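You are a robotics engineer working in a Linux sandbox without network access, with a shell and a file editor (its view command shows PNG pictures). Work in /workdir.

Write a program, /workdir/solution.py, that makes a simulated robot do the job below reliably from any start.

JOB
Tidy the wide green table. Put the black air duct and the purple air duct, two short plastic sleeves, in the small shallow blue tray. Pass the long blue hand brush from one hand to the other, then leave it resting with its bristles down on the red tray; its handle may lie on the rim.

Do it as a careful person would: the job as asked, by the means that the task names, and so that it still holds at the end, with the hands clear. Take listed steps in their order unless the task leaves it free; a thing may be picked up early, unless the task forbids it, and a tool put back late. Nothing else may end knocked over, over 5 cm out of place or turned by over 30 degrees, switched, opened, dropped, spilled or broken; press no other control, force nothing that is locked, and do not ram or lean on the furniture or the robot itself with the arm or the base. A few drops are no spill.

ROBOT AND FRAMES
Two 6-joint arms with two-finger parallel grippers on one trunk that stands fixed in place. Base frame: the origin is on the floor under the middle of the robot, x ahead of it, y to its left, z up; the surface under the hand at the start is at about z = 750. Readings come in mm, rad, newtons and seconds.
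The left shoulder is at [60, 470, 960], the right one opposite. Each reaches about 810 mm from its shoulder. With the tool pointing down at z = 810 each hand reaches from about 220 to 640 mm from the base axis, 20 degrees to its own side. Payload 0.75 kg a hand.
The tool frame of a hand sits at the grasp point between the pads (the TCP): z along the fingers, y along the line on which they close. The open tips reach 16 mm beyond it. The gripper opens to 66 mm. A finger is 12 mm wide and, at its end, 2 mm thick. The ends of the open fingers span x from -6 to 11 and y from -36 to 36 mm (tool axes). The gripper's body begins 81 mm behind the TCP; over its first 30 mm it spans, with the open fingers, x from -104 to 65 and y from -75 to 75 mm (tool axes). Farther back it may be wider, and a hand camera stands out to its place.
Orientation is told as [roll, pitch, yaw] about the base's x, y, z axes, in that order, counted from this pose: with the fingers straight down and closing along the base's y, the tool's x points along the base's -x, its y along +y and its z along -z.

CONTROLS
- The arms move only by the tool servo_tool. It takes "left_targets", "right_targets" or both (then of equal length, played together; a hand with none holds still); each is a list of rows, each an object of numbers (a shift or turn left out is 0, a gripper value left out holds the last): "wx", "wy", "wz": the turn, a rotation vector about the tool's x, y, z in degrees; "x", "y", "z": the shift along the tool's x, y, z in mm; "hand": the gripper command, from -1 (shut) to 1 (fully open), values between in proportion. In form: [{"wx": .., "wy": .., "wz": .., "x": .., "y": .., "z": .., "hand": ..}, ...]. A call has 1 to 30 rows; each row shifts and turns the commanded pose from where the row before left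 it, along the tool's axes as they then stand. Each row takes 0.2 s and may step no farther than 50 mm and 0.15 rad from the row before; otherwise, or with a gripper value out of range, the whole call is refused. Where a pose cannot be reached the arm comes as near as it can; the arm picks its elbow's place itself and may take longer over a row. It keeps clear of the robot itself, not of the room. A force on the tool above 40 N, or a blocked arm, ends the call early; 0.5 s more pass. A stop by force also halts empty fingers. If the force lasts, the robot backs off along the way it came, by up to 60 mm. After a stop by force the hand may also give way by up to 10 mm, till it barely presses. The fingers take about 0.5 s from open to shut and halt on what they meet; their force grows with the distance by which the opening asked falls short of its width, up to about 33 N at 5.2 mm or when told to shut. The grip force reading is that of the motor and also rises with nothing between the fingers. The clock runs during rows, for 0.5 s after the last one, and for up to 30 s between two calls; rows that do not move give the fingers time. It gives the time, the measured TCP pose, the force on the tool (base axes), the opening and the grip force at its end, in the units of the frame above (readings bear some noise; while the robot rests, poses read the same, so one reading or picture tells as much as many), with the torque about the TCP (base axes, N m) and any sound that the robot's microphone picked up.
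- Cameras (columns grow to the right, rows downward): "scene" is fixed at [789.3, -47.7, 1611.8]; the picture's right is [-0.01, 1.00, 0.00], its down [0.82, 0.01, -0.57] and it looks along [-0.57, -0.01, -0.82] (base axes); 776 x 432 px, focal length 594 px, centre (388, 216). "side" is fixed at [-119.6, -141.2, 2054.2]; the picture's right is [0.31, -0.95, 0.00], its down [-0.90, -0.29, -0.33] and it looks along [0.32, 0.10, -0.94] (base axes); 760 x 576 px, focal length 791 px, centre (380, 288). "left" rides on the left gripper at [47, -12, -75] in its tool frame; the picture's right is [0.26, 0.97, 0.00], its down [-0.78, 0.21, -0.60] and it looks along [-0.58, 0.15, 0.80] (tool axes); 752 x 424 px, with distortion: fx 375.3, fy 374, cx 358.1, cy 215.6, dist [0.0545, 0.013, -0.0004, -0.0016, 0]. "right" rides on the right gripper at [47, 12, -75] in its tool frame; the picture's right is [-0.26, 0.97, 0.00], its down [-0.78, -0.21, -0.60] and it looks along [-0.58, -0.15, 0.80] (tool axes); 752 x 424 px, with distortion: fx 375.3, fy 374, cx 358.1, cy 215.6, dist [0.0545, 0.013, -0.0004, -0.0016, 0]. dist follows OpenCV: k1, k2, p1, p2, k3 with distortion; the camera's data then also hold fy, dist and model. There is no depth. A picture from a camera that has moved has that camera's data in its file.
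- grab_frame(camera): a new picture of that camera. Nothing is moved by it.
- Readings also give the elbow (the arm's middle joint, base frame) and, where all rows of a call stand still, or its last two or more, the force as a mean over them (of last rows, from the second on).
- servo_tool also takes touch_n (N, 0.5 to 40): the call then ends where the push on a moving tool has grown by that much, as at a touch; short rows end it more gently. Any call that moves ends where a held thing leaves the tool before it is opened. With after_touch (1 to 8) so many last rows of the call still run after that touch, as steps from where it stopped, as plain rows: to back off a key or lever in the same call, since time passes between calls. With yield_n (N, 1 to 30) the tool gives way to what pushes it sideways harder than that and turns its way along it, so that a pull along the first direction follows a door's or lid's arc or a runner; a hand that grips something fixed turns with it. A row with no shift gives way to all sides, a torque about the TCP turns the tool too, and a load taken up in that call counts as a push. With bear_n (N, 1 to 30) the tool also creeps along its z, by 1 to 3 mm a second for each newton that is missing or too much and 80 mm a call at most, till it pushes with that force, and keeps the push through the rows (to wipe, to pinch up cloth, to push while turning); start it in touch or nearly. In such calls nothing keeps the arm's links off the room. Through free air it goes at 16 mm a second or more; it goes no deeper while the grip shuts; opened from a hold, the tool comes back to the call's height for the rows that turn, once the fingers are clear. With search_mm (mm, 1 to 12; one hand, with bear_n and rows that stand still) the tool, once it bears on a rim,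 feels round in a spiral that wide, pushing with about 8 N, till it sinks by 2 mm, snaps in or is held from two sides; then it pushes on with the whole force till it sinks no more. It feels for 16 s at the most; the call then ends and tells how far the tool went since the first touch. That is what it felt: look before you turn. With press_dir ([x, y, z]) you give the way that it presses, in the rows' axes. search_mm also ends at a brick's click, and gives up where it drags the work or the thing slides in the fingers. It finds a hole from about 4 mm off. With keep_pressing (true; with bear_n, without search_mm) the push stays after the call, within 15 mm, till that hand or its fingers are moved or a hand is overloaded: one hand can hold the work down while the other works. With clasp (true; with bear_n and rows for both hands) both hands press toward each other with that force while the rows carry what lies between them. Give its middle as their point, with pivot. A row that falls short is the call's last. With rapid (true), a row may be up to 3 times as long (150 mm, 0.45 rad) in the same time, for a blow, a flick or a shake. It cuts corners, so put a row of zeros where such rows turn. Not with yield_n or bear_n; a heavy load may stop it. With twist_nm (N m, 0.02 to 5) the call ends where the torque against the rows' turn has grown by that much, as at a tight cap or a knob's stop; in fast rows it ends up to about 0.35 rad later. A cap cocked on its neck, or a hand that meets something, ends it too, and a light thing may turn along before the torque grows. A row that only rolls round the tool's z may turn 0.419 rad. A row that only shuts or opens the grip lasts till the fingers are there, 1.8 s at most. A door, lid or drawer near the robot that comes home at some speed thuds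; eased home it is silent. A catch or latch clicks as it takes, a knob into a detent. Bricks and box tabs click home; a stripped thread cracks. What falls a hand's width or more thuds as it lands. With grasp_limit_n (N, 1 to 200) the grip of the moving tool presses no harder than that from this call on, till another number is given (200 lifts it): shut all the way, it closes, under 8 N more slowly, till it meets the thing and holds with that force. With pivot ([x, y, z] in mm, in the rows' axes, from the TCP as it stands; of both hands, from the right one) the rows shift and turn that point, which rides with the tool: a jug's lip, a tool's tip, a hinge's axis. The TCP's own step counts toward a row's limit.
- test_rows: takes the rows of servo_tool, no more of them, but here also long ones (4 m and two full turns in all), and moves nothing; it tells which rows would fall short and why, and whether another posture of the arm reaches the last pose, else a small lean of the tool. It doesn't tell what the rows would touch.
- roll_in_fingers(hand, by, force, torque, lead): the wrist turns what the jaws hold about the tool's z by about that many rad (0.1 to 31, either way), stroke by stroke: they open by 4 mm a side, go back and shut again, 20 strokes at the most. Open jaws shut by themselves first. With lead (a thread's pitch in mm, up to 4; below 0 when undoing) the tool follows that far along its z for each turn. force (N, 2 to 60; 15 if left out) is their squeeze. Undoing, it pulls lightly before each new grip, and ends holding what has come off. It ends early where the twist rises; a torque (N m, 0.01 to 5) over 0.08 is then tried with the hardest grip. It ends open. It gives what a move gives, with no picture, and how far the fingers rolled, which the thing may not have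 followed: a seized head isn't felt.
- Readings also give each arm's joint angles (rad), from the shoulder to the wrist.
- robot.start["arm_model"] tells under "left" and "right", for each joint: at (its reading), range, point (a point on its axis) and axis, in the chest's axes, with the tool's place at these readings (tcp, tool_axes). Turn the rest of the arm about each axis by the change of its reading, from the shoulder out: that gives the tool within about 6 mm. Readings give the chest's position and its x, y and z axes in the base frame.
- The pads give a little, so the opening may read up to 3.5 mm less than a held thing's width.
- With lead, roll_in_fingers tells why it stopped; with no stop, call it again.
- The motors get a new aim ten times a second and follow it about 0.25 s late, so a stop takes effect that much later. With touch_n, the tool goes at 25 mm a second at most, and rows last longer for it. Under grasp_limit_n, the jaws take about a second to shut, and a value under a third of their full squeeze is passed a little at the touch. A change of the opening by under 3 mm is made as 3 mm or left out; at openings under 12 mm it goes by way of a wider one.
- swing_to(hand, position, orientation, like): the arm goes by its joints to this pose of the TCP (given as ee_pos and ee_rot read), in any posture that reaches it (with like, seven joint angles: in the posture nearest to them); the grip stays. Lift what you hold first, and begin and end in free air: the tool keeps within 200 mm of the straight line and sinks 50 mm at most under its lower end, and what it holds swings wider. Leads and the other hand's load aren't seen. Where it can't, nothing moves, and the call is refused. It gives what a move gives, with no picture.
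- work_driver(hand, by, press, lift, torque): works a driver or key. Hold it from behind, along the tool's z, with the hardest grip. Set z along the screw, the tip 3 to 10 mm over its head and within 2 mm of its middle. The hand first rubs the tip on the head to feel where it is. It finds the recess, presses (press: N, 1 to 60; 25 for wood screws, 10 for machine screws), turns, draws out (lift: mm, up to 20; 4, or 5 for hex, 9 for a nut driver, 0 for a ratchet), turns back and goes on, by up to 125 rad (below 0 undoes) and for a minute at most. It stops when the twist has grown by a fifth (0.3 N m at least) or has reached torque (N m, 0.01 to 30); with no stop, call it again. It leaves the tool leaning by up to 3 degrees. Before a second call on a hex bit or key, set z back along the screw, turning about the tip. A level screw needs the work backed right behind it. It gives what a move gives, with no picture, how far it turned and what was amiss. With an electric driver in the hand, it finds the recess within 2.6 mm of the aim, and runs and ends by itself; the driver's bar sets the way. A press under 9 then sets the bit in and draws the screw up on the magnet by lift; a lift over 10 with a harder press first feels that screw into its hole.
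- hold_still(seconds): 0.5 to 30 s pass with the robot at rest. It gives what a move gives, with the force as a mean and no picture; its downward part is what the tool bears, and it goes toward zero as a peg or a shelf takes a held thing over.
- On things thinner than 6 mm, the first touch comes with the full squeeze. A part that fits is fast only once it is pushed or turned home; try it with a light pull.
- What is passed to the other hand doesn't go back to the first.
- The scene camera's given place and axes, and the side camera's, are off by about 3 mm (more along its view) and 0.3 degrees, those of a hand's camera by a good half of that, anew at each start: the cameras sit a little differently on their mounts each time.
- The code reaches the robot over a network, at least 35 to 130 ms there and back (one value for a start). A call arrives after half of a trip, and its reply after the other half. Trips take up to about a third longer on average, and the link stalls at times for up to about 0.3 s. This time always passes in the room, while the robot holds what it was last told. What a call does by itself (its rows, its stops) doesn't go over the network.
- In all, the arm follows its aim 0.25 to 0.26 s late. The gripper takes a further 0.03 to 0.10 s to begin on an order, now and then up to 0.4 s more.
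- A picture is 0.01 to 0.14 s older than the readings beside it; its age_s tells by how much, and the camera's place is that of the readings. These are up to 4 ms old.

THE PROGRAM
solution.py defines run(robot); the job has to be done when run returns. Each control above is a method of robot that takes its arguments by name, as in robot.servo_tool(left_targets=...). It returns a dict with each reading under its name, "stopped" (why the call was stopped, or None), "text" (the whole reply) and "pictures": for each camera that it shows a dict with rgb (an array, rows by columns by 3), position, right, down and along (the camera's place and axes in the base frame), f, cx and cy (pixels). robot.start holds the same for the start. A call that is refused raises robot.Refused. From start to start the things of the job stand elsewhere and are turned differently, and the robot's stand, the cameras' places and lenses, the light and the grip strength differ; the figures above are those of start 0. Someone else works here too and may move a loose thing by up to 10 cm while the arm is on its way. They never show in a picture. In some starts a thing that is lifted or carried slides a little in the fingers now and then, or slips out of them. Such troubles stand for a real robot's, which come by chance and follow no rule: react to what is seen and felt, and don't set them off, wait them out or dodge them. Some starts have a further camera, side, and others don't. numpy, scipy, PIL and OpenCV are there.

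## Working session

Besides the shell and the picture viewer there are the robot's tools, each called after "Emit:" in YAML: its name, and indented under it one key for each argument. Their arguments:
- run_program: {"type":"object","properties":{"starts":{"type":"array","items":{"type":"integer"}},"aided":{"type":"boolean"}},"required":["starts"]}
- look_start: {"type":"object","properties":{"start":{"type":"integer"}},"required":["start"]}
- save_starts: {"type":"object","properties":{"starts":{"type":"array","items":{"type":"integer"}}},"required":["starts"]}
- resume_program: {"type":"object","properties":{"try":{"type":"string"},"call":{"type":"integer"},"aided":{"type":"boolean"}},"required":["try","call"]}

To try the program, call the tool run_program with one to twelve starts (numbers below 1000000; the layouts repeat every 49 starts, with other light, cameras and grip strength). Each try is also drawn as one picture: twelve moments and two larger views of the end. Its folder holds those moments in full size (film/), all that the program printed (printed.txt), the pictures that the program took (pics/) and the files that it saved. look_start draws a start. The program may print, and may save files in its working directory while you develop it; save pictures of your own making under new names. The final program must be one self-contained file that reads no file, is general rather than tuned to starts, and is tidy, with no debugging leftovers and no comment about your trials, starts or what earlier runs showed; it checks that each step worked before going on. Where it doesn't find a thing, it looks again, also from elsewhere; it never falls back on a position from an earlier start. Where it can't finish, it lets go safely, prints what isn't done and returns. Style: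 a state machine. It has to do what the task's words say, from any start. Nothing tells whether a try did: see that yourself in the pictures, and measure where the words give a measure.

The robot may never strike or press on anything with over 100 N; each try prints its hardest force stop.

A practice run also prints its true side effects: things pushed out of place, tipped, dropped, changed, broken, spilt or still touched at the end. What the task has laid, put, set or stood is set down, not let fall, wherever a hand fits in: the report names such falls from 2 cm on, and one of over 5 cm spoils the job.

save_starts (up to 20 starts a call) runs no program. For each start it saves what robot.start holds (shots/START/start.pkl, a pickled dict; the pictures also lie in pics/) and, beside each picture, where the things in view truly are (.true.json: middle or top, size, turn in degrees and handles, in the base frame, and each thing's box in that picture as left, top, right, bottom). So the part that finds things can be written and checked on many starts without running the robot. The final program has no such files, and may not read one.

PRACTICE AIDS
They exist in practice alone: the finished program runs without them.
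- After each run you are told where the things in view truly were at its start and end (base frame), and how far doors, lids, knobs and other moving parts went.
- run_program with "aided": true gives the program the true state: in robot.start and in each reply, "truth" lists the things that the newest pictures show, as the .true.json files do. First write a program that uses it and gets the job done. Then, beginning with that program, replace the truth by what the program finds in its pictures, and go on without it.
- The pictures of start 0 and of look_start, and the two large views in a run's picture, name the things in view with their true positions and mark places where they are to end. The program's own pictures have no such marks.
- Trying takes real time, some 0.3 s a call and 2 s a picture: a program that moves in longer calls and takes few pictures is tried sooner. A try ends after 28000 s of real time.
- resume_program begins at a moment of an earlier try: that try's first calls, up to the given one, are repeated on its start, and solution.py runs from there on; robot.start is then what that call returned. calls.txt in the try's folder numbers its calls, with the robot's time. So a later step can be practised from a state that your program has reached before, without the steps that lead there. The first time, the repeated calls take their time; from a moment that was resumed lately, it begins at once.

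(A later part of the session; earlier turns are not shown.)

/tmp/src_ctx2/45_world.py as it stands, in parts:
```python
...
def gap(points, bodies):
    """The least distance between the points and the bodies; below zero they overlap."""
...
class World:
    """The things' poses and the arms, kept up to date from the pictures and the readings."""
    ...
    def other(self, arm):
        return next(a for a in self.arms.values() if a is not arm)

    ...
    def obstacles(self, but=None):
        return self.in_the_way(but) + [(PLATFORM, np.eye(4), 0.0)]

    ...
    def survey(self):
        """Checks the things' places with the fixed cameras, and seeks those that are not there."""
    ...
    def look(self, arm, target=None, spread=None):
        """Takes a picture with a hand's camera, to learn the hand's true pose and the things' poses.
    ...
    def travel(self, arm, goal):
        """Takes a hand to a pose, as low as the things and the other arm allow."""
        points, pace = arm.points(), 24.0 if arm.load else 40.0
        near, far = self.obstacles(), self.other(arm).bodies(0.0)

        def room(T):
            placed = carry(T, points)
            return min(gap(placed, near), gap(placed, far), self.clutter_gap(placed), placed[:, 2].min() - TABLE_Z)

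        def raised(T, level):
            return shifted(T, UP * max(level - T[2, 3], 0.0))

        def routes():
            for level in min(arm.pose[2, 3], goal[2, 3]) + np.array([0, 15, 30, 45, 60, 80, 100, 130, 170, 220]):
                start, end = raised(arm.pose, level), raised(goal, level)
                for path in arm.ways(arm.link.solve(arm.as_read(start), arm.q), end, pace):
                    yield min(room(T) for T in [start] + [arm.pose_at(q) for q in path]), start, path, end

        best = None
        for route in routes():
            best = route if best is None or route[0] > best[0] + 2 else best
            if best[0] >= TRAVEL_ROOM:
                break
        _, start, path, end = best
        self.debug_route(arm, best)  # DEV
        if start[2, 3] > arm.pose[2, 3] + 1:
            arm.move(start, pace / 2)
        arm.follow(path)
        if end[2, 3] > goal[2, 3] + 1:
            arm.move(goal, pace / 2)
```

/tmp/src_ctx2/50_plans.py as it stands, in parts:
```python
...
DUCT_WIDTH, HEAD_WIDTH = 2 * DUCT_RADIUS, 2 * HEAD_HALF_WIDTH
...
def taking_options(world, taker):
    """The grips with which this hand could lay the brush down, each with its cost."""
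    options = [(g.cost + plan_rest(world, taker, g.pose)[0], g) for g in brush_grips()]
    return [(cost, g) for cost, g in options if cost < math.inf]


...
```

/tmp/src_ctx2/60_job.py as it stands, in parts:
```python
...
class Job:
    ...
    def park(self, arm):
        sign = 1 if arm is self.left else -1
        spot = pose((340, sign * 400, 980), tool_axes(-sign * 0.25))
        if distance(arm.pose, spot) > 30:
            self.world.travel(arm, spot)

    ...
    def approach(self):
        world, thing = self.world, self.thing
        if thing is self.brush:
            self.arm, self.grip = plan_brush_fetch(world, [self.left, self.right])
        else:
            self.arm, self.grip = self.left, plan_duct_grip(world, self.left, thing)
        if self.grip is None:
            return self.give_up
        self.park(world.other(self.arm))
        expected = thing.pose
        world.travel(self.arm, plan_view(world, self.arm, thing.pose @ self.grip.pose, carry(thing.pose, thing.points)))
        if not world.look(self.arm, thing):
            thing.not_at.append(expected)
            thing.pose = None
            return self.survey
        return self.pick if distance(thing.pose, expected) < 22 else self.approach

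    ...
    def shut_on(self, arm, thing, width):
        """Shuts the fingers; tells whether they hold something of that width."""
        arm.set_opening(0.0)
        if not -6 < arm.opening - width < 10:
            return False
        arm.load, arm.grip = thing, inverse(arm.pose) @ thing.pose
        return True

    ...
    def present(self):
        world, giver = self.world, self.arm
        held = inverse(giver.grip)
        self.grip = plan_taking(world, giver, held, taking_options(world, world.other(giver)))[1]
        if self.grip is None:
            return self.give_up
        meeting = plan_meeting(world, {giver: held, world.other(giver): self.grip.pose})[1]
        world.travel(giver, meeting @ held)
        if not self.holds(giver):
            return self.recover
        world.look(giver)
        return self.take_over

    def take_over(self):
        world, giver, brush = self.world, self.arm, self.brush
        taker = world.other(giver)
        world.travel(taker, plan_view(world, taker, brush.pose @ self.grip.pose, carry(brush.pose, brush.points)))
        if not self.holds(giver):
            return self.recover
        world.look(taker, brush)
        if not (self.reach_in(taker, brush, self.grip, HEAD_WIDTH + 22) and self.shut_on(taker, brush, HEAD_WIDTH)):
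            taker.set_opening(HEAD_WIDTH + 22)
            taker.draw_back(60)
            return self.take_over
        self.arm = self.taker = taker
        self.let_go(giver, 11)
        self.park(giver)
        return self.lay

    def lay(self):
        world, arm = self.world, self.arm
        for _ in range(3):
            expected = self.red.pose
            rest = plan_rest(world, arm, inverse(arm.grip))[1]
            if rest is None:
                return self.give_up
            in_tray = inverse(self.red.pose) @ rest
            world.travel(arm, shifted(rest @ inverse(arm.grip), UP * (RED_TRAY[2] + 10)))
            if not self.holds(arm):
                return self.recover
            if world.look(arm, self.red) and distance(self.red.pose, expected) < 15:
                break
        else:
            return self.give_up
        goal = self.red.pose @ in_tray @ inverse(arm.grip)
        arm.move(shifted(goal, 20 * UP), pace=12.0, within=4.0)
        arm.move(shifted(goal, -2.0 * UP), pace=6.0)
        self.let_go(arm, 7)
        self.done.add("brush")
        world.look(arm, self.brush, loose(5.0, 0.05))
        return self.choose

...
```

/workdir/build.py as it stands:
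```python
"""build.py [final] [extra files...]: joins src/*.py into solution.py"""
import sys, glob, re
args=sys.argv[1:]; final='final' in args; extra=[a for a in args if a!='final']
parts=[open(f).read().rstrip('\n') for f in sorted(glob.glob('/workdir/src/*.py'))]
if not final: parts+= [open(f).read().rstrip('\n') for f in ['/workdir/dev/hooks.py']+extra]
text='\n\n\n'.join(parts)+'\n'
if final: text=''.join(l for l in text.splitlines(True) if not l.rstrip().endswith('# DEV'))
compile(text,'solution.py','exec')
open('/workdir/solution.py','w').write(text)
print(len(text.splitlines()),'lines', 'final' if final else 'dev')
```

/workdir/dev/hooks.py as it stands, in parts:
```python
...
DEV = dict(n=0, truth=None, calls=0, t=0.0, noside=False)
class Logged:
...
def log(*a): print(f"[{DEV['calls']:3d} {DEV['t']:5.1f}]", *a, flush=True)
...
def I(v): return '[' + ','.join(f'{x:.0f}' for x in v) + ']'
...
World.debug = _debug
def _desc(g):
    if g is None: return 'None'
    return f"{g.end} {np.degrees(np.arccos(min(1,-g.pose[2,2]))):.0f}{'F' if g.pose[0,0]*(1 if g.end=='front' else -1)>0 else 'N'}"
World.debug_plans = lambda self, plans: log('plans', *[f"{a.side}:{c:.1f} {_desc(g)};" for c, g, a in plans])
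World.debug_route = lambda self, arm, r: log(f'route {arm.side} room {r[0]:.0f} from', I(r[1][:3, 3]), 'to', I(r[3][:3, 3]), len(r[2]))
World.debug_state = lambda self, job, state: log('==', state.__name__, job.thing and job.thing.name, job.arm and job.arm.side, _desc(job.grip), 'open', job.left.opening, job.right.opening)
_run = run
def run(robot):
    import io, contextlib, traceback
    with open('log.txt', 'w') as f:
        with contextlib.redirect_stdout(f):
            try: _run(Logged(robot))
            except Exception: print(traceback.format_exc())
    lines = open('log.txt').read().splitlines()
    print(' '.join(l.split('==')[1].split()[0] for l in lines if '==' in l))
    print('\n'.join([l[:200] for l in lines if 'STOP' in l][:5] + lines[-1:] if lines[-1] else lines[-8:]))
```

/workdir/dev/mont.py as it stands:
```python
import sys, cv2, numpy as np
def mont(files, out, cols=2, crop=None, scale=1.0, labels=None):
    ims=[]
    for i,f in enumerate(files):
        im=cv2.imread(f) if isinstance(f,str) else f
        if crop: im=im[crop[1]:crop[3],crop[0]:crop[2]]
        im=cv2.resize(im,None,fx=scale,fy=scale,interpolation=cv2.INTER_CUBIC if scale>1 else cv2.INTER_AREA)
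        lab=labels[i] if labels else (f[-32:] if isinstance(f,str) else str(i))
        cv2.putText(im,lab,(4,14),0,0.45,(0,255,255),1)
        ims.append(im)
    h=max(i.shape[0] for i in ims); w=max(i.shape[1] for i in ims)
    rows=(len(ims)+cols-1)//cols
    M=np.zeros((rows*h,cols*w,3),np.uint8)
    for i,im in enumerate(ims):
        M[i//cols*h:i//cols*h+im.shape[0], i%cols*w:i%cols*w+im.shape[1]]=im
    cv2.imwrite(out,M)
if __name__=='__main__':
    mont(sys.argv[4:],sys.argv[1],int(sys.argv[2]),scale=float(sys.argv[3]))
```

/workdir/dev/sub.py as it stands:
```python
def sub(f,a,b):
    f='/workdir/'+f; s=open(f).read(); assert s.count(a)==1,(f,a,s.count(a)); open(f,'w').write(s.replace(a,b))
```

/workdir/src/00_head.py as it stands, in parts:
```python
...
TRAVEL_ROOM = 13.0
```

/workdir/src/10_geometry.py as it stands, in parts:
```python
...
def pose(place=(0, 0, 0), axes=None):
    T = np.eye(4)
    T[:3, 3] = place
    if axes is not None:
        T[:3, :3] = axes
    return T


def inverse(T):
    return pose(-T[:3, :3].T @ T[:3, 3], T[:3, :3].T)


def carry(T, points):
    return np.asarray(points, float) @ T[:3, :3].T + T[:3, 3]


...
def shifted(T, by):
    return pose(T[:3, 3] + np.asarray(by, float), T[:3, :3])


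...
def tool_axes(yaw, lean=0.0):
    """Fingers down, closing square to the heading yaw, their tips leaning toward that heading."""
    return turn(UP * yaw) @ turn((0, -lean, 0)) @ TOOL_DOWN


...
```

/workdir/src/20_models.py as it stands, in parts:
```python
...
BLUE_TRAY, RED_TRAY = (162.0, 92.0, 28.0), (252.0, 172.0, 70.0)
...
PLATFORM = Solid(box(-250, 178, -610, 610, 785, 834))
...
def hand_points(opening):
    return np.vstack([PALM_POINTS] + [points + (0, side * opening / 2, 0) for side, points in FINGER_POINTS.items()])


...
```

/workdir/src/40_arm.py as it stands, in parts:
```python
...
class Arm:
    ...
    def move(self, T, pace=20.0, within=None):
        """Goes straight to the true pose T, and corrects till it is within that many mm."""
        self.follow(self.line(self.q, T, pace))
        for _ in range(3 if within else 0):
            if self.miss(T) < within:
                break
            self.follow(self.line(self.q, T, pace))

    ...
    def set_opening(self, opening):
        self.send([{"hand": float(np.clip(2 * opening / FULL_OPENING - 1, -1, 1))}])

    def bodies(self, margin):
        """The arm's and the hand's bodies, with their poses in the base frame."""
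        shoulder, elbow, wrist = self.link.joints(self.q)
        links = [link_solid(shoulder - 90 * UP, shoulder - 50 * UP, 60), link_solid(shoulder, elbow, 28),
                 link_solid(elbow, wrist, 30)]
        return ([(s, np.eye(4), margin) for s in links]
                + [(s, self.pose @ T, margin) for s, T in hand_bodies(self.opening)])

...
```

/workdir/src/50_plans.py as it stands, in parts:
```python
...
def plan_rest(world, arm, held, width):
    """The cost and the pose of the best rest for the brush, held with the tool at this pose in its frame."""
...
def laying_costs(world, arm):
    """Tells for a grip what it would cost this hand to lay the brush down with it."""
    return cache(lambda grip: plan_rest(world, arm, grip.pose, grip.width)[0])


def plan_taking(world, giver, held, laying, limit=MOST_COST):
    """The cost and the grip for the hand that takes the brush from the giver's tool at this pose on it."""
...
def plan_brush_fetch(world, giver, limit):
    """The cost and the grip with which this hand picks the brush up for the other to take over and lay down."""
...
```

```bash
cd /workdir && python3 - <<'E'
exec(open('dev/sub.py').read())
sub('src/60_job.py','''            self.arm, self.grip = plan_brush_fetch(world, [self.left, self.right])
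''','''            limit, self.grip = MOST_COST, None
            for giver in (self.left, self.right):
                cost, grip = plan_brush_fetch(world, giver, limit)
                world.debug_plans([(cost, grip, giver)])  # DEV
                if grip:
                    limit, self.arm, self.grip = cost, giver, grip
''')
sub('src/60_job.py','plan_taking(world, giver, held, taking_options(world, world.other(giver)))','plan_taking(world, giver, held, laying_costs(world, world.other(giver)))')
sub('src/60_job.py','''self.grip, HEAD_WIDTH + 22) and self.shut_on(taker, brush, HEAD_WIDTH)):
            taker.set_opening(HEAD_WIDTH + 22)''','''self.grip, self.grip.width + 22) and self.shut_on(taker, brush, self.grip.width)):
            taker.set_opening(self.grip.width + 22)''')
sub('src/60_job.py','''        self.park(giver)
        return self.lay''','''        self.park(giver)
        world.look(taker)
        return self.lay''')
sub('src/60_job.py','plan_rest(world, arm, inverse(arm.grip))[1]','plan_rest(world, arm, inverse(arm.grip), self.grip.width)[1]')
sub('src/60_job.py','UP * (RED_TRAY[2] + 10)))','UP * (RED_TRAY[2] + 15)))')
sub('src/45_world.py','if best[0] >= TRAVEL_ROOM:','if best[0] >= wanted:')
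sub('src/45_world.py','''        near, far = self.obstacles(), self.other(arm).bodies(0.0)
''','''        near, far = self.obstacles(), self.other(arm).bodies(0.0)
        wanted = TRAVEL_ROOM + 0.05 * np.linalg.norm(carry(arm.grip, arm.load.points), axis=1).max() if arm.load else TRAVEL_ROOM
''')
s=open('dev/hooks.py').read()
a=s.index('def _desc(g):'); b=s.index('World.debug_plans')
s=s[:a]+'''def _desc(g):
    if g is None: return 'None'
    z=g.pose[:3,2]
    if not g.end: return f"l{np.degrees(np.arccos(-z[2])):.0f}"
    fl='F' if g.pose[0,0]*(1 if g.end=='front' else -1)>0 else 'N'
    return f"{g.pose[0,3]:.0f}{g.end[0]}{np.degrees(np.arcsin(abs(z[0]))):.0f}{fl}"+(f"r{np.degrees(np.arctan2(z[1],-z[2])):.0f}" if abs(z[1])>.01 else '')
'''+s[b:]
s=s.replace("""print(' '.join(l.split('==')[1].split()[0] for l in lines if '==' in l))""","""seq = [l.split('==')[1].split() for l in lines if '==' in l]
    print(' '.join(w[0][:4] + (f'({w[2][0]}{w[3]})' if w[0] in ('present', 'lay', 'shift') else '') for w in seq if w[0] != 'choose'))""")
open('dev/hooks.py','w').write(s)
E
python3 build.py
```

```text
1507 lines dev
```

Emit:
run_program:
  starts: [9,6,5,40,32,25,4,47]
  aided: true

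```text
start 9: the program ran to its end; ended at 97 s after 79 calls; force stops 0; side effects: none; picture: runs/013_start9/film.png
truly, at the start (base frame, mm): air duct middle [321.0, 138.0, 763.0], turned -169.0 degrees; blue tray middle [360.0, 272.0, 764.0], turned 0.0 degrees; air duct middle [438.0, -68.0, 763.0], turned 33.0 degrees; hand brush middle [266.0, -191.0, 789.0], turned -78.0 degrees; red reject tray middle [425.0, -250.0, 785.0], turned -90.0 degrees; fan power button middle [520.0, -114.0, 773.0], slid to -0.0 (shut 0.0, open 2.0); fan power button middle [526.0, 145.0, 773.0], slid to -0.0 (shut 0.0, open 2.0); fan housing middle [539.0, -120.0, 774.0], turned -95.0 degrees; fan housing middle [545.0, 141.0, 774.0], turned -90.0 degrees; battery cell middle [545.0, 97.0, 768.0], turned -90.0 degrees; trim ring middle [550.0, -358.0, 816.0], turned -90.0 degrees; handle cover middle [548.0, 286.0, 760.0], turned -6.0 degrees; air duct middle [550.0, -356.0, 799.0], turned -90.0 degrees; impeller middle [550.0, -356.0, 797.0], turned -90.0 degrees; handle cover middle [551.0, 286.0, 754.0], turned -3.0 degrees; impeller middle [622.0, 205.0, 789.0], turned -90.0 degrees
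truly, at the end (base frame, mm): air duct middle [396.0, 270.0, 767.0], turned 175.0 degrees; blue tray middle [359.0, 272.0, 764.0], turned 0.0 degrees; air duct middle [324.0, 273.0, 767.0], turned -13.0 degrees; hand brush middle [425.0, -205.0, 803.0], turned -93.0 degrees; red reject tray middle [425.0, -250.0, 785.0], turned -90.0 degrees; trim ring middle [550.0, -358.0, 816.0], turned -90.0 degrees; air duct middle [550.0, -356.0, 799.0], turned -90.0 degrees; fan power button middle [531.0, -406.0, 773.0], slid to -0.0 (shut 0.0, open 2.0); impeller middle [550.0, -356.0, 797.0], turned -90.0 degrees; handle cover middle [550.0, -447.0, 781.0], turned -90.0 degrees; hand fan middle [550.0, -410.0, 774.0], turned -90.0 degrees; handle cover middle [548.0, 286.0, 760.0], turned -6.0 degrees; handle cover middle [554.0, 288.0, 757.0], turned 7.0 degrees; handle cover middle [548.0, 288.0, 751.0], turned 4.0 degrees; handle cover middle [551.0, 286.0, 754.0], turned -3.0 degrees; trim ring middle [645.0, -358.0, 816.0], turned -90.0 degrees
truly, parts that move: fan power button slides from 0 (shut) to 2 (open) mm: -0 at the start, -0 to -0 on the way, -0 at the end; motor shaft turns from 0 (shut) to 360 (open) degrees: 0 at the start, 0 to 0 on the way, 0 at the end; cell spring slides from 0 (shut) to 3 (open) mm: 1.3 at the start, 1.3 to 1.3 on the way, 1.3 at the end
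surv appr pick stow appr pick stow appr pick pres(l51r39Nr15) take lay(r-56f20F) chec
The job is done.

start 6: the program ran to its end; ended at 123 s after 98 calls; force stops 0; side effects: none; picture: runs/013_start6/film.png
truly, at the start (base frame, mm): air duct middle [267.0, 63.0, 763.0], turned 142.0 degrees; blue tray middle [353.0, 207.0, 764.0], turned -130.0 degrees; air duct middle [390.0, -2.0, 763.0], turned 20.0 degrees; hand brush middle [310.0, -189.0, 789.0], turned -90.0 degrees; red reject tray middle [425.0, -250.0, 785.0], turned -90.0 degrees; fan power button middle [526.0, 145.0, 773.0], slid to -0.0 (shut 0.0, open 2.0); battery cell middle [545.0, 97.0, 768.0], turned -90.0 degrees; fan housing middle [545.0, 141.0, 774.0], turned -90.0 degrees; motor lead middle [573.0, 211.0, 789.0]; fan power button middle [520.0, -114.0, 773.0], slid to -0.0 (shut 0.0, open 2.0); fan housing middle [539.0, -120.0, 774.0], turned -95.0 degrees; air duct middle [620.0, 100.0, 763.0], turned -90.0 degrees; impeller middle [622.0, 205.0, 789.0], turned -90.0 degrees; handle cover middle [548.0, 286.0, 760.0], turned -6.0 degrees; handle cover middle [551.0, 286.0, 754.0], turned -3.0 degrees; handle cover middle [554.0, 288.0, 757.0], turned 7.0 degrees
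truly, at the end (base frame, mm): air duct middle [331.0, 182.0, 767.0], turned 129.0 degrees; blue tray middle [353.0, 207.0, 764.0], turned -130.0 degrees; air duct middle [375.0, 232.0, 767.0], turned 70.0 degrees; hand brush middle [427.0, -200.0, 803.0], turned -90.0 degrees; red reject tray middle [426.0, -251.0, 785.0], turned -90.0 degrees; trim ring middle [550.0, -358.0, 816.0], turned -90.0 degrees; air duct middle [550.0, -356.0, 799.0], turned -90.0 degrees; fan power button middle [531.0, -406.0, 773.0], slid to -0.0 (shut 0.0, open 2.0); impeller middle [550.0, -356.0, 797.0], turned -90.0 degrees; handle cover middle [550.0, -447.0, 781.0], turned -90.0 degrees; hand fan middle [550.0, -410.0, 774.0], turned -90.0 degrees; handle cover middle [548.0, 286.0, 760.0], turned -6.0 degrees; handle cover middle [554.0, 288.0, 757.0], turned 7.0 degrees; handle cover middle [548.0, 288.0, 751.0], turned 4.0 degrees; handle cover middle [551.0, 286.0, 754.0], turned -3.0 degrees; trim ring middle [645.0, -358.0, 816.0], turned -90.0 degrees
truly, parts that move: fan power button slides from 0 (shut) to 2 (open) mm: -0 at the start, -0 to -0 on the way, -0 at the end; motor shaft turns from 0 (shut) to 360 (open) degrees: 0 at the start, 0 to 0 on the way, 0 at the end; cell spring slides from 0 (shut) to 3 (open) mm: 1.3 at the start, -0 to 1.3 on the way, -0 at the end
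surv appr pick appr appr pick stow appr pick stow appr pick pres(l41r30Nr-30) take lay(r-56f30F) chec
The job is done.

start 5: the program ran to its end; ended at 111 s after 89 calls; force stops 0; side effects: none; picture: runs/013_start5/film.png
truly, at the start (base frame, mm): air duct middle [345.0, 121.0, 763.0], turned -7.0 degrees; blue tray middle [429.0, 209.0, 764.0], turned 0.0 degrees; air duct middle [479.0, 77.0, 763.0], turned -90.0 degrees; hand brush middle [317.0, -207.0, 789.0], turned -103.0 degrees; red reject tray middle [475.0, -300.0, 785.0], turned -90.0 degrees; fan power button middle [576.0, 95.0, 773.0], slid to -0.0 (shut 0.0, open 2.0); fan housing middle [595.0, 90.0, 774.0], turned -90.0 degrees; battery cell middle [595.0, 47.0, 768.0], turned -90.0 degrees; motor lead middle [624.0, 161.0, 789.0]; handle cover middle [598.0, 236.0, 760.0], turned -6.0 degrees; handle cover middle [601.0, 236.0, 754.0], turned -3.0 degrees; handle cover middle [598.0, 238.0, 751.0], turned 4.0 degrees; handle cover middle [604.0, 238.0, 757.0], turned 7.0 degrees; fan power button middle [570.0, -165.0, 773.0], slid to -0.0 (shut 0.0, open 2.0); impeller middle [672.0, 155.0, 789.0], turned -90.0 degrees; fan housing middle [589.0, -170.0, 774.0], turned -95.0 degrees
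truly, at the end (base frame, mm): air duct middle [462.0, 199.0, 767.0], turned 10.0 degrees; blue tray middle [428.0, 208.0, 764.0], turned 0.0 degrees; air duct middle [455.0, 199.0, 792.0], turned -91.0 degrees; hand brush middle [477.0, -247.0, 803.0], turned -88.0 degrees; red reject tray middle [475.0, -300.0, 785.0], turned -90.0 degrees; trim ring middle [600.0, -409.0, 816.0], turned -90.0 degrees; air duct middle [600.0, -406.0, 799.0], turned -90.0 degrees; impeller middle [600.0, -406.0, 797.0], turned -90.0 degrees; fan power button middle [581.0, -456.0, 773.0], slid to -0.0 (shut 0.0, open 2.0); hand fan middle [600.0, -461.0, 774.0], turned -90.0 degrees; handle cover middle [600.0, -497.0, 781.0], turned -90.0 degrees; handle cover middle [598.0, 236.0, 760.0], turned -6.0 degrees; handle cover middle [598.0, 238.0, 751.0], turned 4.0 degrees; handle cover middle [604.0, 238.0, 757.0], turned 7.0 degrees; handle cover middle [601.0, 236.0, 754.0], turned -3.0 degrees; trim ring middle [695.0, -408.0, 816.0], turned -90.0 degrees
truly, parts that move: fan power button slides from 0 (shut) to 2 (open) mm: -0 at the start, -0 to -0 on the way, -0 at the end; motor shaft turns from 0 (shut) to 360 (open) degrees: 0 at the start, 0 to 0 on the way, 0 at the end
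surv appr pick stow appr pick appr surv appr pick stow appr pick pres(l61r47Nr-15) take lay(r-56f10F) chec
The job is done.

start 40: the program ran to its end; ended at 133 s after 115 calls; force stops 0; side effects: duct is still touched; picture: runs/013_start40/film.png
truly, at the start (base frame, mm): air duct middle [216.0, 78.0, 763.0], turned -71.0 degrees; blue tray middle [335.0, 211.0, 764.0], turned 90.0 degrees; air duct middle [361.0, 73.0, 763.0], turned 67.0 degrees; hand brush middle [210.0, -139.0, 789.0], turned -90.0 degrees; red reject tray middle [325.0, -200.0, 785.0], turned -90.0 degrees; fan power button middle [426.0, 195.0, 773.0], slid to -0.0 (shut 0.0, open 2.0); battery cell middle [445.0, 147.0, 768.0], turned -90.0 degrees; cell spring middle [445.0, 113.0, 763.0], slid to 1.3 (shut 0.0, open 3.0); fan housing middle [445.0, 191.0, 774.0], turned -90.0 degrees; motor lead middle [473.0, 261.0, 789.0]; fan power button middle [420.0, -64.0, 773.0], slid to -0.0 (shut 0.0, open 2.0); fan housing middle [439.0, -70.0, 774.0], turned -95.0 degrees; air duct middle [520.0, 150.0, 763.0], turned -90.0 degrees; trim ring middle [450.0, -308.0, 816.0], turned -90.0 degrees; impeller middle [522.0, 255.0, 789.0], turned -90.0 degrees; air duct middle [450.0, -306.0, 799.0], turned -90.0 degrees
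truly, at the end (base frame, mm): air duct middle [331.0, 172.0, 767.0], turned 86.0 degrees; blue tray middle [335.0, 210.0, 764.0], turned 90.0 degrees; air duct middle [331.0, 236.0, 808.0], turned 127.0 degrees; hand brush middle [210.0, -139.0, 789.0], turned -90.0 degrees; red reject tray middle [325.0, -200.0, 785.0], turned -90.0 degrees; fan power button middle [426.0, 195.0, 773.0], slid to -0.0 (shut 0.0, open 2.0); fan housing middle [445.0, 191.0, 774.0], turned -90.0 degrees; motor lead middle [473.0, 261.0, 789.0]; battery cell middle [445.0, 147.0, 768.0], turned -90.0 degrees; handle cover middle [448.0, 336.0, 760.0], turned -6.0 degrees; handle cover middle [451.0, 336.0, 754.0], turned -3.0 degrees; handle cover middle [448.0, 338.0, 751.0], turned 4.0 degrees; handle cover middle [454.0, 338.0, 757.0], turned 7.0 degrees; impeller middle [522.0, 255.0, 789.0], turned -90.0 degrees; motor core middle [522.0, 255.0, 764.0], turned -90.0 degrees; air duct middle [520.0, 150.0, 763.0], turned -90.0 degrees
truly, parts that move: fan power button slides from 0 (shut) to 2 (open) mm: -0 at the start, -0 to -0 on the way, -0 at the end; cell spring slides from 0 (shut) to 3 (open) mm: 1.3 at the start, -0 to 1.3 on the way, -0 at the end; motor shaft turns from 0 (shut) to 360 (open) degrees: 0 at the start, 0 to 0 on the way, 0 at the end
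surv appr pick appr pick appr pick appr pick appr pick appr pick appr pick appr pick appr pick stow appr pick stow give
Not done: purple duct, brush

start 32: the program ran to its end; ended at 2087 s after 1257 calls; force stops 0; side effects: none; picture: runs/013_start32/film.png
truly, at the start (base frame, mm): air duct middle [284.0, 70.0, 763.0], turned -14.0 degrees; blue tray middle [323.0, 171.0, 764.0], turned -172.0 degrees; air duct middle [327.0, -65.0, 763.0], turned -118.0 degrees; hand brush middle [212.0, -273.0, 789.0], turned 86.0 degrees; red reject tray middle [375.0, -250.0, 785.0], turned -90.0 degrees; fan power button middle [476.0, 145.0, 773.0], slid to -0.0 (shut 0.0, open 2.0); battery cell middle [495.0, 97.0, 768.0], turned -90.0 degrees; fan housing middle [495.0, 140.0, 774.0], turned -90.0 degrees; fan power button middle [470.0, -115.0, 773.0], slid to -0.0 (shut 0.0, open 2.0); fan housing middle [489.0, -120.0, 774.0], turned -95.0 degrees; trim ring middle [500.0, -358.0, 816.0], turned -90.0 degrees; air duct middle [500.0, -356.0, 799.0], turned -90.0 degrees; impeller middle [500.0, -356.0, 797.0], turned -90.0 degrees; air duct middle [570.0, 100.0, 763.0], turned -90.0 degrees; impeller middle [572.0, 205.0, 789.0], turned -90.0 degrees; motor shaft middle [572.0, -55.0, 780.0], turned to 0.0 degrees (shut 0.0, open 360.0)
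truly, at the end (base frame, mm): air duct middle [355.0, 175.0, 767.0], turned -11.0 degrees; blue tray middle [324.0, 170.0, 764.0], turned -171.0 degrees; air duct middle [293.0, 162.0, 767.0], turned -170.0 degrees; hand brush middle [213.0, -273.0, 789.0], turned 86.0 degrees; red reject tray middle [375.0, -250.0, 785.0], turned -90.0 degrees; fan power button middle [470.0, -115.0, 773.0], slid to -0.0 (shut 0.0, open 2.0); handle cover middle [498.0, 286.0, 760.0], turned -6.0 degrees; handle cover middle [504.0, 288.0, 757.0], turned 7.0 degrees; handle cover middle [501.0, 286.0, 754.0], turned -3.0 degrees; fan housing middle [489.0, -120.0, 774.0], turned -95.0 degrees; trim ring middle [500.0, -358.0, 816.0], turned -90.0 degrees; air duct middle [500.0, -356.0, 799.0], turned -90.0 degrees; impeller middle [500.0, -356.0, 797.0], turned -90.0 degrees; trimmed fan housing middle [631.0, 457.0, 779.0], turned -119.0 degrees; impeller middle [572.0, 205.0, 789.0], turned -90.0 degrees; fan housing middle [495.0, 140.0, 774.0], turned -90.0 degrees
truly, parts that move: fan power button slides from 0 (shut) to 2 (open) mm: -0 at the start, -0 to -0 on the way, -0 at the end; motor shaft turns from 0 (shut) to 360 (open) degrees: 0 at the start, 0 to 0 on the way, 0 at the end; cell spring slides from 0 (shut) to 3 (open) mm: 1.3 at the start, 1.3 to 1.3 on the way, 1.3 at the end
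surv appr pick stow appr pick stow appr pick appr pick appr pick appr pick appr pick appr pick appr pick appr pick appr pick appr pick appr pick appr pick appr pick appr pick appr pick appr pick appr pick appr pick appr pick appr pick appr pick appr pick appr pick appr pick appr pick appr pick appr pick appr pick appr pick appr pick appr pick appr pick appr pick appr pick appr pick appr pick appr pick appr pick appr pick appr pick appr pick appr pick appr pick appr pick appr pick appr pick appr pick appr pick appr pick appr pick appr pick appr pick appr pick appr pick appr pick
Not done: brush

start 25: the program ran to its end; ended at 132 s after 98 calls; force stops 0; side effects: none; picture: runs/013_start25/film.png
truly, at the start (base frame, mm): air duct middle [268.0, 261.0, 763.0], turned 9.0 degrees; blue tray middle [380.0, 280.0, 764.0], turned -90.0 degrees; air duct middle [279.0, 140.0, 763.0], turned -153.0 degrees; hand brush middle [260.0, -89.0, 789.0], turned -90.0 degrees; red reject tray middle [375.0, -150.0, 785.0], turned -90.0 degrees; fan power button middle [470.0, -15.0, 773.0], slid to -0.0 (shut 0.0, open 2.0); fan housing middle [489.0, -20.0, 774.0], turned -95.0 degrees; motor lead middle [524.0, 311.0, 789.0]; handle cover middle [498.0, 386.0, 760.0], turned -6.0 degrees; trim ring middle [500.0, -258.0, 816.0], turned -90.0 degrees; impeller middle [572.0, 305.0, 789.0], turned -90.0 degrees; handle cover middle [504.0, 388.0, 757.0], turned 7.0 degrees; handle cover middle [501.0, 386.0, 754.0], turned -3.0 degrees; fan power button middle [476.0, 245.0, 773.0], slid to -0.0 (shut 0.0, open 2.0); handle cover middle [498.0, 388.0, 751.0], turned 4.0 degrees; air duct middle [500.0, -256.0, 799.0], turned -90.0 degrees
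truly, at the end (base frame, mm): air duct middle [379.0, 318.0, 767.0], turned 83.0 degrees; blue tray middle [378.0, 283.0, 764.0], turned -90.0 degrees; air duct middle [378.0, 248.0, 767.0], turned -138.0 degrees; hand brush middle [374.0, -96.0, 804.0], turned -89.0 degrees; red reject tray middle [375.0, -150.0, 785.0], turned -90.0 degrees; handle cover middle [500.0, -347.0, 781.0], turned -90.0 degrees; trim ring middle [500.0, -258.0, 816.0], turned -90.0 degrees; handle cover middle [498.0, 386.0, 760.0], turned -6.0 degrees; hand fan middle [500.0, -311.0, 774.0], turned -90.0 degrees; air duct middle [500.0, -256.0, 799.0], turned -90.0 degrees; impeller middle [500.0, -256.0, 797.0], turned -90.0 degrees; handle cover middle [504.0, 388.0, 757.0], turned 7.0 degrees; handle cover middle [498.0, 388.0, 751.0], turned 4.0 degrees; fan housing middle [495.0, 240.0, 774.0], turned -90.0 degrees; impeller middle [572.0, 305.0, 789.0], turned -90.0 degrees; handle cover middle [595.0, -347.0, 781.0], turned -90.0 degrees
truly, parts that move: fan power button slides from 0 (shut) to 2 (open) mm: -0 at the start, -0 to -0 on the way, -0 at the end; cell spring slides from 0 (shut) to 3 (open) mm: 1.3 at the start, -0 to 1.3 on the way, -0 at the end; motor shaft turns from 0 (shut) to 360 (open) degrees: 0 at the start, 0 to 0 on the way, 0 at the end
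surv appr pick stow appr pick stow appr pick pres(l41r30Nr-15) take lay(r-56f30F) chec
The job is done.

start 4: the program ran to its end; ended at 118 s after 91 calls; force stops 0; side effects: brush is still touched; brush does not stay where it was left; picture: runs/013_start4/film.png
truly, at the start (base frame, mm): air duct middle [269.0, 145.0, 763.0], turned 136.0 degrees; blue tray middle [337.0, 260.0, 764.0], turned -171.0 degrees; air duct middle [440.0, 51.0, 763.0], turned 60.0 degrees; hand brush middle [277.0, -348.0, 789.0], turned 87.0 degrees; red reject tray middle [425.0, -250.0, 785.0], turned -90.0 degrees; fan power button middle [526.0, 145.0, 773.0], slid to -0.0 (shut 0.0, open 2.0); fan housing middle [545.0, 141.0, 774.0], turned -90.0 degrees; battery cell middle [545.0, 97.0, 768.0], turned -90.0 degrees; cell spring middle [545.0, 63.0, 763.0], slid to 1.3 (shut 0.0, open 3.0); motor lead middle [573.0, 211.0, 789.0]; fan power button middle [520.0, -114.0, 773.0], slid to -0.0 (shut 0.0, open 2.0); handle cover middle [548.0, 286.0, 760.0], turned -6.0 degrees; fan housing middle [539.0, -120.0, 774.0], turned -95.0 degrees; air duct middle [620.0, 100.0, 763.0], turned -90.0 degrees; impeller middle [622.0, 205.0, 789.0], turned -90.0 degrees; handle cover middle [551.0, 286.0, 754.0], turned -3.0 degrees
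truly, at the end (base frame, mm): air duct middle [304.0, 256.0, 767.0], turned 71.0 degrees; blue tray middle [337.0, 260.0, 764.0], turned -171.0 degrees; air duct middle [370.0, 264.0, 767.0], turned 54.0 degrees; hand brush middle [421.0, -203.0, 879.0], turned -63.0 degrees; red reject tray middle [425.0, -249.0, 785.0], turned -90.0 degrees; fan housing middle [539.0, -120.0, 774.0], turned -95.0 degrees; impeller middle [605.0, -210.0, 757.0], turned -90.0 degrees; trim ring middle [550.0, -358.0, 816.0], turned -90.0 degrees; air duct middle [550.0, -356.0, 799.0], turned -90.0 degrees; impeller middle [550.0, -356.0, 797.0], turned -90.0 degrees; fan power button middle [531.0, -406.0, 773.0], slid to -0.0 (shut 0.0, open 2.0); motor shaft middle [622.0, -55.0, 780.0], turned to 0.0 degrees (shut 0.0, open 360.0); motor core middle [622.0, -55.0, 764.0], turned -90.0 degrees; air duct middle [642.0, -135.0, 763.0], turned -90.0 degrees; handle cover middle [550.0, -447.0, 781.0], turned -90.0 degrees; hand fan middle [550.0, -410.0, 774.0], turned -90.0 degrees
truly, parts that move: fan power button slides from 0 (shut) to 2 (open) mm: -0 at the start, -0 to -0 on the way, -0 at the end; cell spring slides from 0 (shut) to 3 (open) mm: 1.3 at the start, 1.3 to 1.3 on the way, 1.3 at the end; motor shaft turns from 0 (shut) to 360 (open) degrees: 0 at the start, 0 to 0 on the way, 0 at the end
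surv appr pick stow appr pick stow appr pick pres(r-56f10F) take lay(l61r47Nr-15) give
Not done: brush

start 47: the program ran to its end; ended at 119 s after 84 calls; force stops 0; side effects: none; picture: runs/013_start47/film.png
truly, at the start (base frame, mm): air duct middle [241.0, 174.0, 763.0], turned 133.0 degrees; blue tray middle [353.0, 264.0, 764.0], turned -91.0 degrees; air duct middle [347.0, 30.0, 763.0], turned -8.0 degrees; hand brush middle [235.0, -285.0, 789.0], turned 96.0 degrees; red reject tray middle [375.0, -200.0, 785.0], turned -90.0 degrees; fan power button middle [476.0, 195.0, 773.0], slid to -0.0 (shut 0.0, open 2.0); battery cell middle [495.0, 147.0, 768.0], turned -90.0 degrees; fan housing middle [495.0, 190.0, 774.0], turned -90.0 degrees; cell spring middle [495.0, 113.0, 763.0], slid to 1.3 (shut 0.0, open 3.0); trim ring middle [500.0, -308.0, 816.0], turned -90.0 degrees; fan housing middle [489.0, -70.0, 774.0], turned -95.0 degrees; air duct middle [500.0, -306.0, 799.0], turned -90.0 degrees; motor lead middle [524.0, 261.0, 789.0]; impeller middle [500.0, -306.0, 797.0], turned -90.0 degrees; air duct middle [570.0, 150.0, 763.0], turned -90.0 degrees; impeller middle [572.0, 255.0, 789.0], turned -90.0 degrees
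truly, at the end (base frame, mm): air duct middle [354.0, 230.0, 767.0], turned 116.0 degrees; blue tray middle [353.0, 264.0, 764.0], turned -91.0 degrees; air duct middle [355.0, 295.0, 767.0], turned 80.0 degrees; hand brush middle [377.0, -235.0, 802.0], turned 98.0 degrees; red reject tray middle [375.0, -200.0, 785.0], turned -90.0 degrees; trim ring middle [500.0, -308.0, 816.0], turned -90.0 degrees; fan power button middle [481.0, -356.0, 773.0], slid to -0.0 (shut 0.0, open 2.0); handle cover middle [500.0, -397.0, 781.0], turned -90.0 degrees; air duct middle [500.0, -306.0, 799.0], turned -90.0 degrees; impeller middle [500.0, -306.0, 797.0], turned -90.0 degrees; hand fan middle [500.0, -361.0, 774.0], turned -90.0 degrees; motor core middle [500.0, -303.0, 772.0], turned -90.0 degrees; handle cover middle [498.0, 336.0, 760.0], turned -6.0 degrees; handle cover middle [504.0, 338.0, 757.0], turned 7.0 degrees; handle cover middle [498.0, 338.0, 751.0], turned 4.0 degrees; fan power button middle [575.0, -356.0, 773.0], slid to -0.0 (shut 0.0, open 2.0)
truly, parts that move: fan power button slides from 0 (shut) to 2 (open) mm: -0 at the start, -0 to -0 on the way, -0 at the end; cell spring slides from 0 (shut) to 3 (open) mm: 1.3 at the start, 1.3 to 1.3 on the way, 1.3 at the end; motor shaft turns from 0 (shut) to 360 (open) degrees: 0 at the start, 0 to 0 on the way, 0 at the end
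surv appr pick stow appr pick stow appr pick pres(r6r11F) take lay(l-97f40F) chec
The job is done.
```

```bash
cd /workdir && sed -n '13,34p' runs/013_start5/log.txt | cut -c1-210; echo; sed -n '4,16p' runs/013_start40/log.txt | cut -c1-200; tail -9 runs/013_start40/log.txt | cut -c1-200; echo; grep -n -A14 -m1 "approach brush" runs/013_start32/log.txt | cut -c1-200; echo; tail -14 runs/013_start4/log.txt | cut -c1-200
```

```text
[ 13  19.5] == stow black duct left l0 open 45.6 65.9
[ 13  19.5] route left room 16 from [340,121,817] to [457,210,817] 7
[ 16  23.0] pic 7  l[455,211,817]sk[-4,0,-2][-1,0,-5] blue[-6,1,0]16/16 pure[-3,0,-0]17/19 blake[-5,2,0]t1(1)25/30
[ 21  28.5] pic 8  l[456,213,825]sk[-4,0,-2][-1,0,-5] blue[-5,1,0]34/34 pure[-4,0,-0]22/23 blake[-6,2,0]12/12
[ 21  28.5] == choose black duct left l0 open 54.7 65.9
[ 21  28.5] == approach purple duct left l0 open 54.7 65.9
[ 21  28.5] route left room 30 from [456,213,825] to [449,104,868] 3
[ 23  30.2] pic 9  l[450,105,869]sk[-3,1,-2][-0,-0,-5] blue[-6,0,0]15/15 pure[-4,1,-0]42/42
[ 23  30.2] == pick purple duct left l10 open 54.7 65.9
[ 26  33.0] pic 10  l[471,83,815]sk[-3,1,-2][-0,-0,-5] blue[-6,0,0]6/6? pure[84,7,-0]0/40?
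[ 27  35.0] == approach purple duct left l10 open 65.7 65.9
[ 27  35.0] route left room 40 from [462,90,872] to [442,97,868] 2
[ 29  36.1] pic 11  l[443,95,868]sk[-3,2,-2][-0,-0,-5] blue[-6,-0,0]22/22 pure[84,7,-0]0/44? blake[-6,2,0]7/7?
[ 29  36.1] == survey purple duct left l10 open 65.7 65.9
[ 31  36.1] pic 12 scene rede[-1,0,0]159/165 blue[-6,0,0]91/91 brue[-4,-2,-0]p-0r0(p0t0)75/75 pure[-5,1,0]30/30 blake[-68,-145,0]1/48?
[ 31  36.1] pic 13 side rede[-1,-0,0]123/123 blue[-5,0,0]14/14 brue[-4,-2,-0]p-0r0(p0t0)127/129 pure[-5,2,0]22/40 blake[-68,-146,-0]24/39
[ 31  36.1] == choose purple duct left l10 open 65.7 65.9
[ 31  36.1] == approach purple duct left l10 open 65.7 65.9
[ 31  36.1] route left room 40 from [443,95,868] to [376,89,874] 4
[ 33  40.1] pic 14  l[375,90,873]sk[-4,-0,-3][-1,0,-5] rede[-0,0,0]26/26 blue[-6,1,0]23/23 pure[-4,1,0]38/39 blake[-69,-145,-0]2/50?
[ 33  40.1] == pick purple duct left l0 open 65.7 65.9
[ 35  42.0] pic 15  l[387,72,818]sk[-3,-0,-2][-1,0,-5] rede[-0,-0,0]12/12? blue[-6,1,0]7/11? pure[-4,1,0]42/42 blake[-69,-146,-0]3/12?

[  2   0.0] == choose None None None open 66.0 66.0
[  2   0.0] == approach black duct None None open 66.0 66.0
[  2   0.0] route right room 40 from [324,-144,1032] to [340,-400,980] 7
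[  3   8.1] route left room 40 from [331,125,1004] to [267,90,860] 19
[  6  17.0] pic 3  l[267,95,857]sk[-0,6,-4][1,-1,-1] rede[-1,-1,0]14/14? blake[-2,-3,0]26/46
[  6  17.0] == pick black duct left l20 open 66.0 66.0
[  8  18.9] pic 4  l[232,77,811]sk[0,4,-5][1,-1,-1] rede[-1,-1,0]1/8? blake[-2,-2,0]24/46
[ 10  20.2] pic 5  l[224,76,797]sk[0,4,-5][1,-1,-1] rede[-1,-0,0]0/1? blake[-2,-2,0]24/46
[ 12  21.8] pic 6  l[215,75,773]sk[0,4,-5][1,-1,-1] blake[-2,-2,0]22/47?
[ 13  23.9] == approach black duct left l20 open 66.0 66.0
[ 13  23.9] route left room 37 from [234,80,829] to [267,90,860] 2
[ 15  25.8] pic 7  l[267,90,861]sk[-1,6,-5][1,-1,-1] rede[-0,-1,0]16/16? blake[-2,-3,0]26/46
[ 15  25.8] == pick black duct left l20 open 66.0 66.0
[107 124.3] == stow purple duct left l0 open 48.3 66.0
[107 124.3] route left room 18 from [364,71,821] to [335,236,821] 12
[111 129.7] pic 43  l[335,237,819]sk[4,3,-4][3,-0,-3] blue[-1,-3,-0]7/8? blake[2,-1,-1]7/7? pure[2,-1,-2]t3(2)26/35
[111 129.7] route left room 15 from [335,237,819] to [334,236,818] 1
[113 131.4] pic 44  l[335,237,818]sk[4,3,-4][3,-0,-3] blue[-1,-3,-0]7/8? blake[2,-1,-1]6/6? pure[3,-1,-2]t1(2)26/35
[113 131.4] route left room 15 from [335,237,818] to [334,236,818] 1
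[115 132.9] pic 45  l[333,236,818]sk[4,3,-4][3,-0,-3] blue[-1,-3,-0]7/8? blake[2,-1,-1]6/6? pure[3,-1,-3]t1(4)25/35
[115 132.9] == give_up purple duct left l0 open 48.3 66.0
Not done: purple duct, brush

30:[ 41  52.4] == approach brush left l20 open 56.7 66.1
31-[ 41  52.4] plans left:29.2 -116f20F;
32-[ 41  52.4] plans right:21.1 -96f0F;
33-[ 41  52.4] route left room 24 from [300,178,823] to [340,400,980] 12
34-[ 42  64.7] route right room 40 from [339,-399,981] to [218,-240,904] 9
35-[ 44  67.2] pic 15  r[221,-243,904]sk[1,-4,-1][-0,0,4] rede[1,-3,0]44/45 blue[1,-3,-0]48/48 brue[1,-2,-0]p-0r0(p0t0)74/74
36-[ 44  67.2] == pick brush right -96f0F open 56.7 66.1
37-[ 47  70.6] pic 16  r[221,-178,844]sk[2,-3,-2][-0,0,4] rede[1,-3,0]10/11? blue[2,-3,-0]8/9? brue[1,-3,0]p-0r0(p0t0)46/46
38-[ 50  72.8] pic 17  r[219,-180,829]sk[2,-3,-2][-1,0,4] rede[1,-3,0]12/12? brue[1,-3,0]p-0r0(p0t0)48/48
39-[ 55  77.2] pic 18  r[218,-183,813]sk[2,-3,-2][-1,0,4] rede[1,-3,0]11/11? brue[1,-3,-0]p-0r-0(p0t0)51/51
40-[ 60  83.2] == approach brush right -96f0F open 56.7 40.9
41-[ 60  83.2] plans left:33.0 -96f30F;
42-[ 60  83.2] plans right:26.5 -96f10F;
43-[ 60  83.2] route right room 40 from [216,-186,891] to [216,-222,913] 2
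44-[ 62  93.2] pic 19  r[215,-222,926]sk[1,-3,-3][-0,1,4] rede[1,-3,0]32/32 brue[1,-3,0]p-0r-0(p0t0)74/74

[ 68  91.1] pic 21  l[385,-16,930]sk[-4,-12,-3][1,-1,-1] rede[-1,-7,0]18/18? brue[1,-9,1]p-2r0(p0t1)83/88
[ 70  92.4] pic 22  l[389,-29,917]sk[-4,-12,-3][1,-1,-1] rede[-1,-7,0]17/17? brue[1,-10,0]p-2r1(p0t1)58/67
[ 72  94.0] pic 23  l[395,-48,900]sk[-4,-12,-3][1,-1,-1] rede[-1,-7,0]13/13? brue[1,-11,0]p-1r0(p0t1)18/25
[ 77 100.0] route right room 40 from [391,-171,949] to [340,-400,980] 12
[ 79 105.4] pic 24  l[391,-48,894]sk[-4,-12,-3][1,-1,-1] rede[-1,-8,0]16/16? brue[-3,-12,0]p12r-0(p10t17)8/15?
[ 79 105.4] == lay brush left 61r47Nr-15 open 21.6 57.4
[ 79 105.4] route left room 25 from [391,-48,924] to [392,-165,924] 10
[ 83 110.7] pic 25  l[393,-164,913]sk[-4,-12,-3][1,-1,-1] rede[-1,-8,0]13/13? brue[-3,-16,7]p7r-0(p17t23)2/26?
[ 83 110.7] route left room 33 from [393,-164,927] to [392,-165,927] 1
[ 87 114.5] pic 26  l[391,-165,910]sk[-4,-12,-3][1,-1,-1] rede[-1,-8,0]12/12? brue[-3,-12,-2]p12r-0(p17t22)6/29?
[ 87 114.5] route left room 31 from [391,-165,925] to [392,-165,925] 1
[ 91 118.3] pic 27  l[392,-165,910]sk[-4,-12,-3][1,-1,-1] rede[-1,-8,0]13/13? brue[-3,-15,5]p8r-0(p18t23)1/28?
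[ 91 118.3] == give_up brush left 61r47Nr-15 open 21.6 57.4
Not done: brush
```

```bash
cd /workdir && python3 dev/mont.py /tmp/m.png 3 0.62 runs/013_start4/dbg_02{3,4,5}.jpg runs/013_start4/film/11*.png runs/013_start40/dbg_00{4,6}.jpg runs/013_start40/dbg_043.jpg runs/013_start32/dbg_018.jpg runs/013_start5/dbg_012.jpg
```

```text
(no output)
```

View /tmp/m.png

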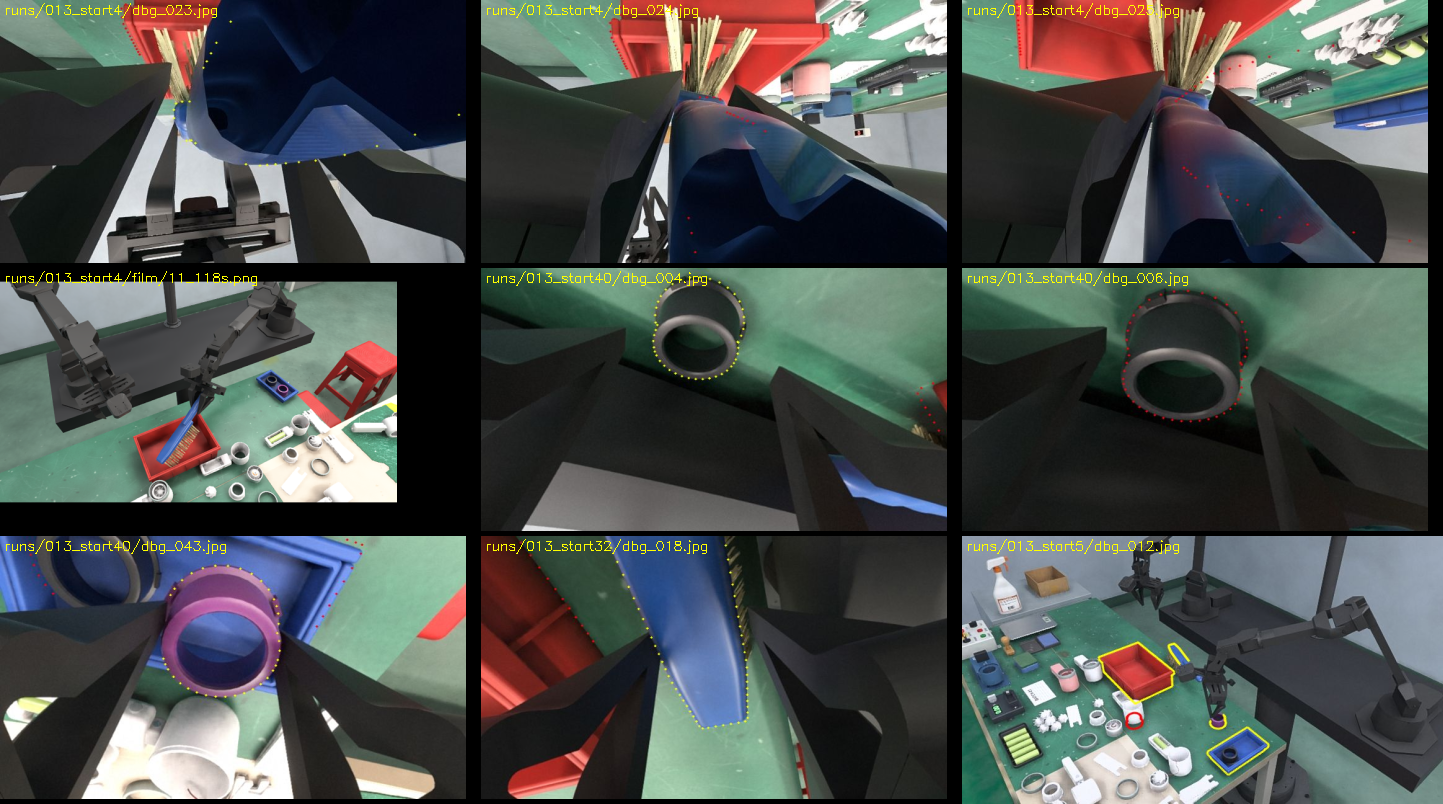

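```bash
cd /workdir && cat > /tmp/exp5.py <<'E'
def run(robot):
    robot=Logged(robot)
    World.debug=World.debug_route=lambda *a,**k:None
    w=World(robot); w.survey()
    R=w.arms['right']
    first=True
    for opening in (41,60):
      R.set_opening(opening)
      for x in (205,215,225,235):
        T=pose((x,-430,880),tool_axes(math.pi/2))
        w.travel(R,T); R.move(T,within=1.5)
        r=robot.test_rows(right_targets=[{'z':4.0}]*26)
        if first: log(r['text'][:700]); first=False
        try: R.move(shifted(T,(0,0,-95)),pace=8,within=2)
        except Stopped: pass
        r2=robot.hold_still(seconds=0.5)
        log(opening,x,'at',I(R.pose[:3,3]),'aim',I(R.aim[:3,3]),'F',I(r2['right_ft_force']),'room %.1f'%gap(carry(R.pose,hand_points(opening)),[(PLATFORM,np.eye(4),0)]),r['text'][:60])
        R.move(T,pace=15)
E
python3 build.py /tmp/exp5.py
```

```text
1527 lines dev
```

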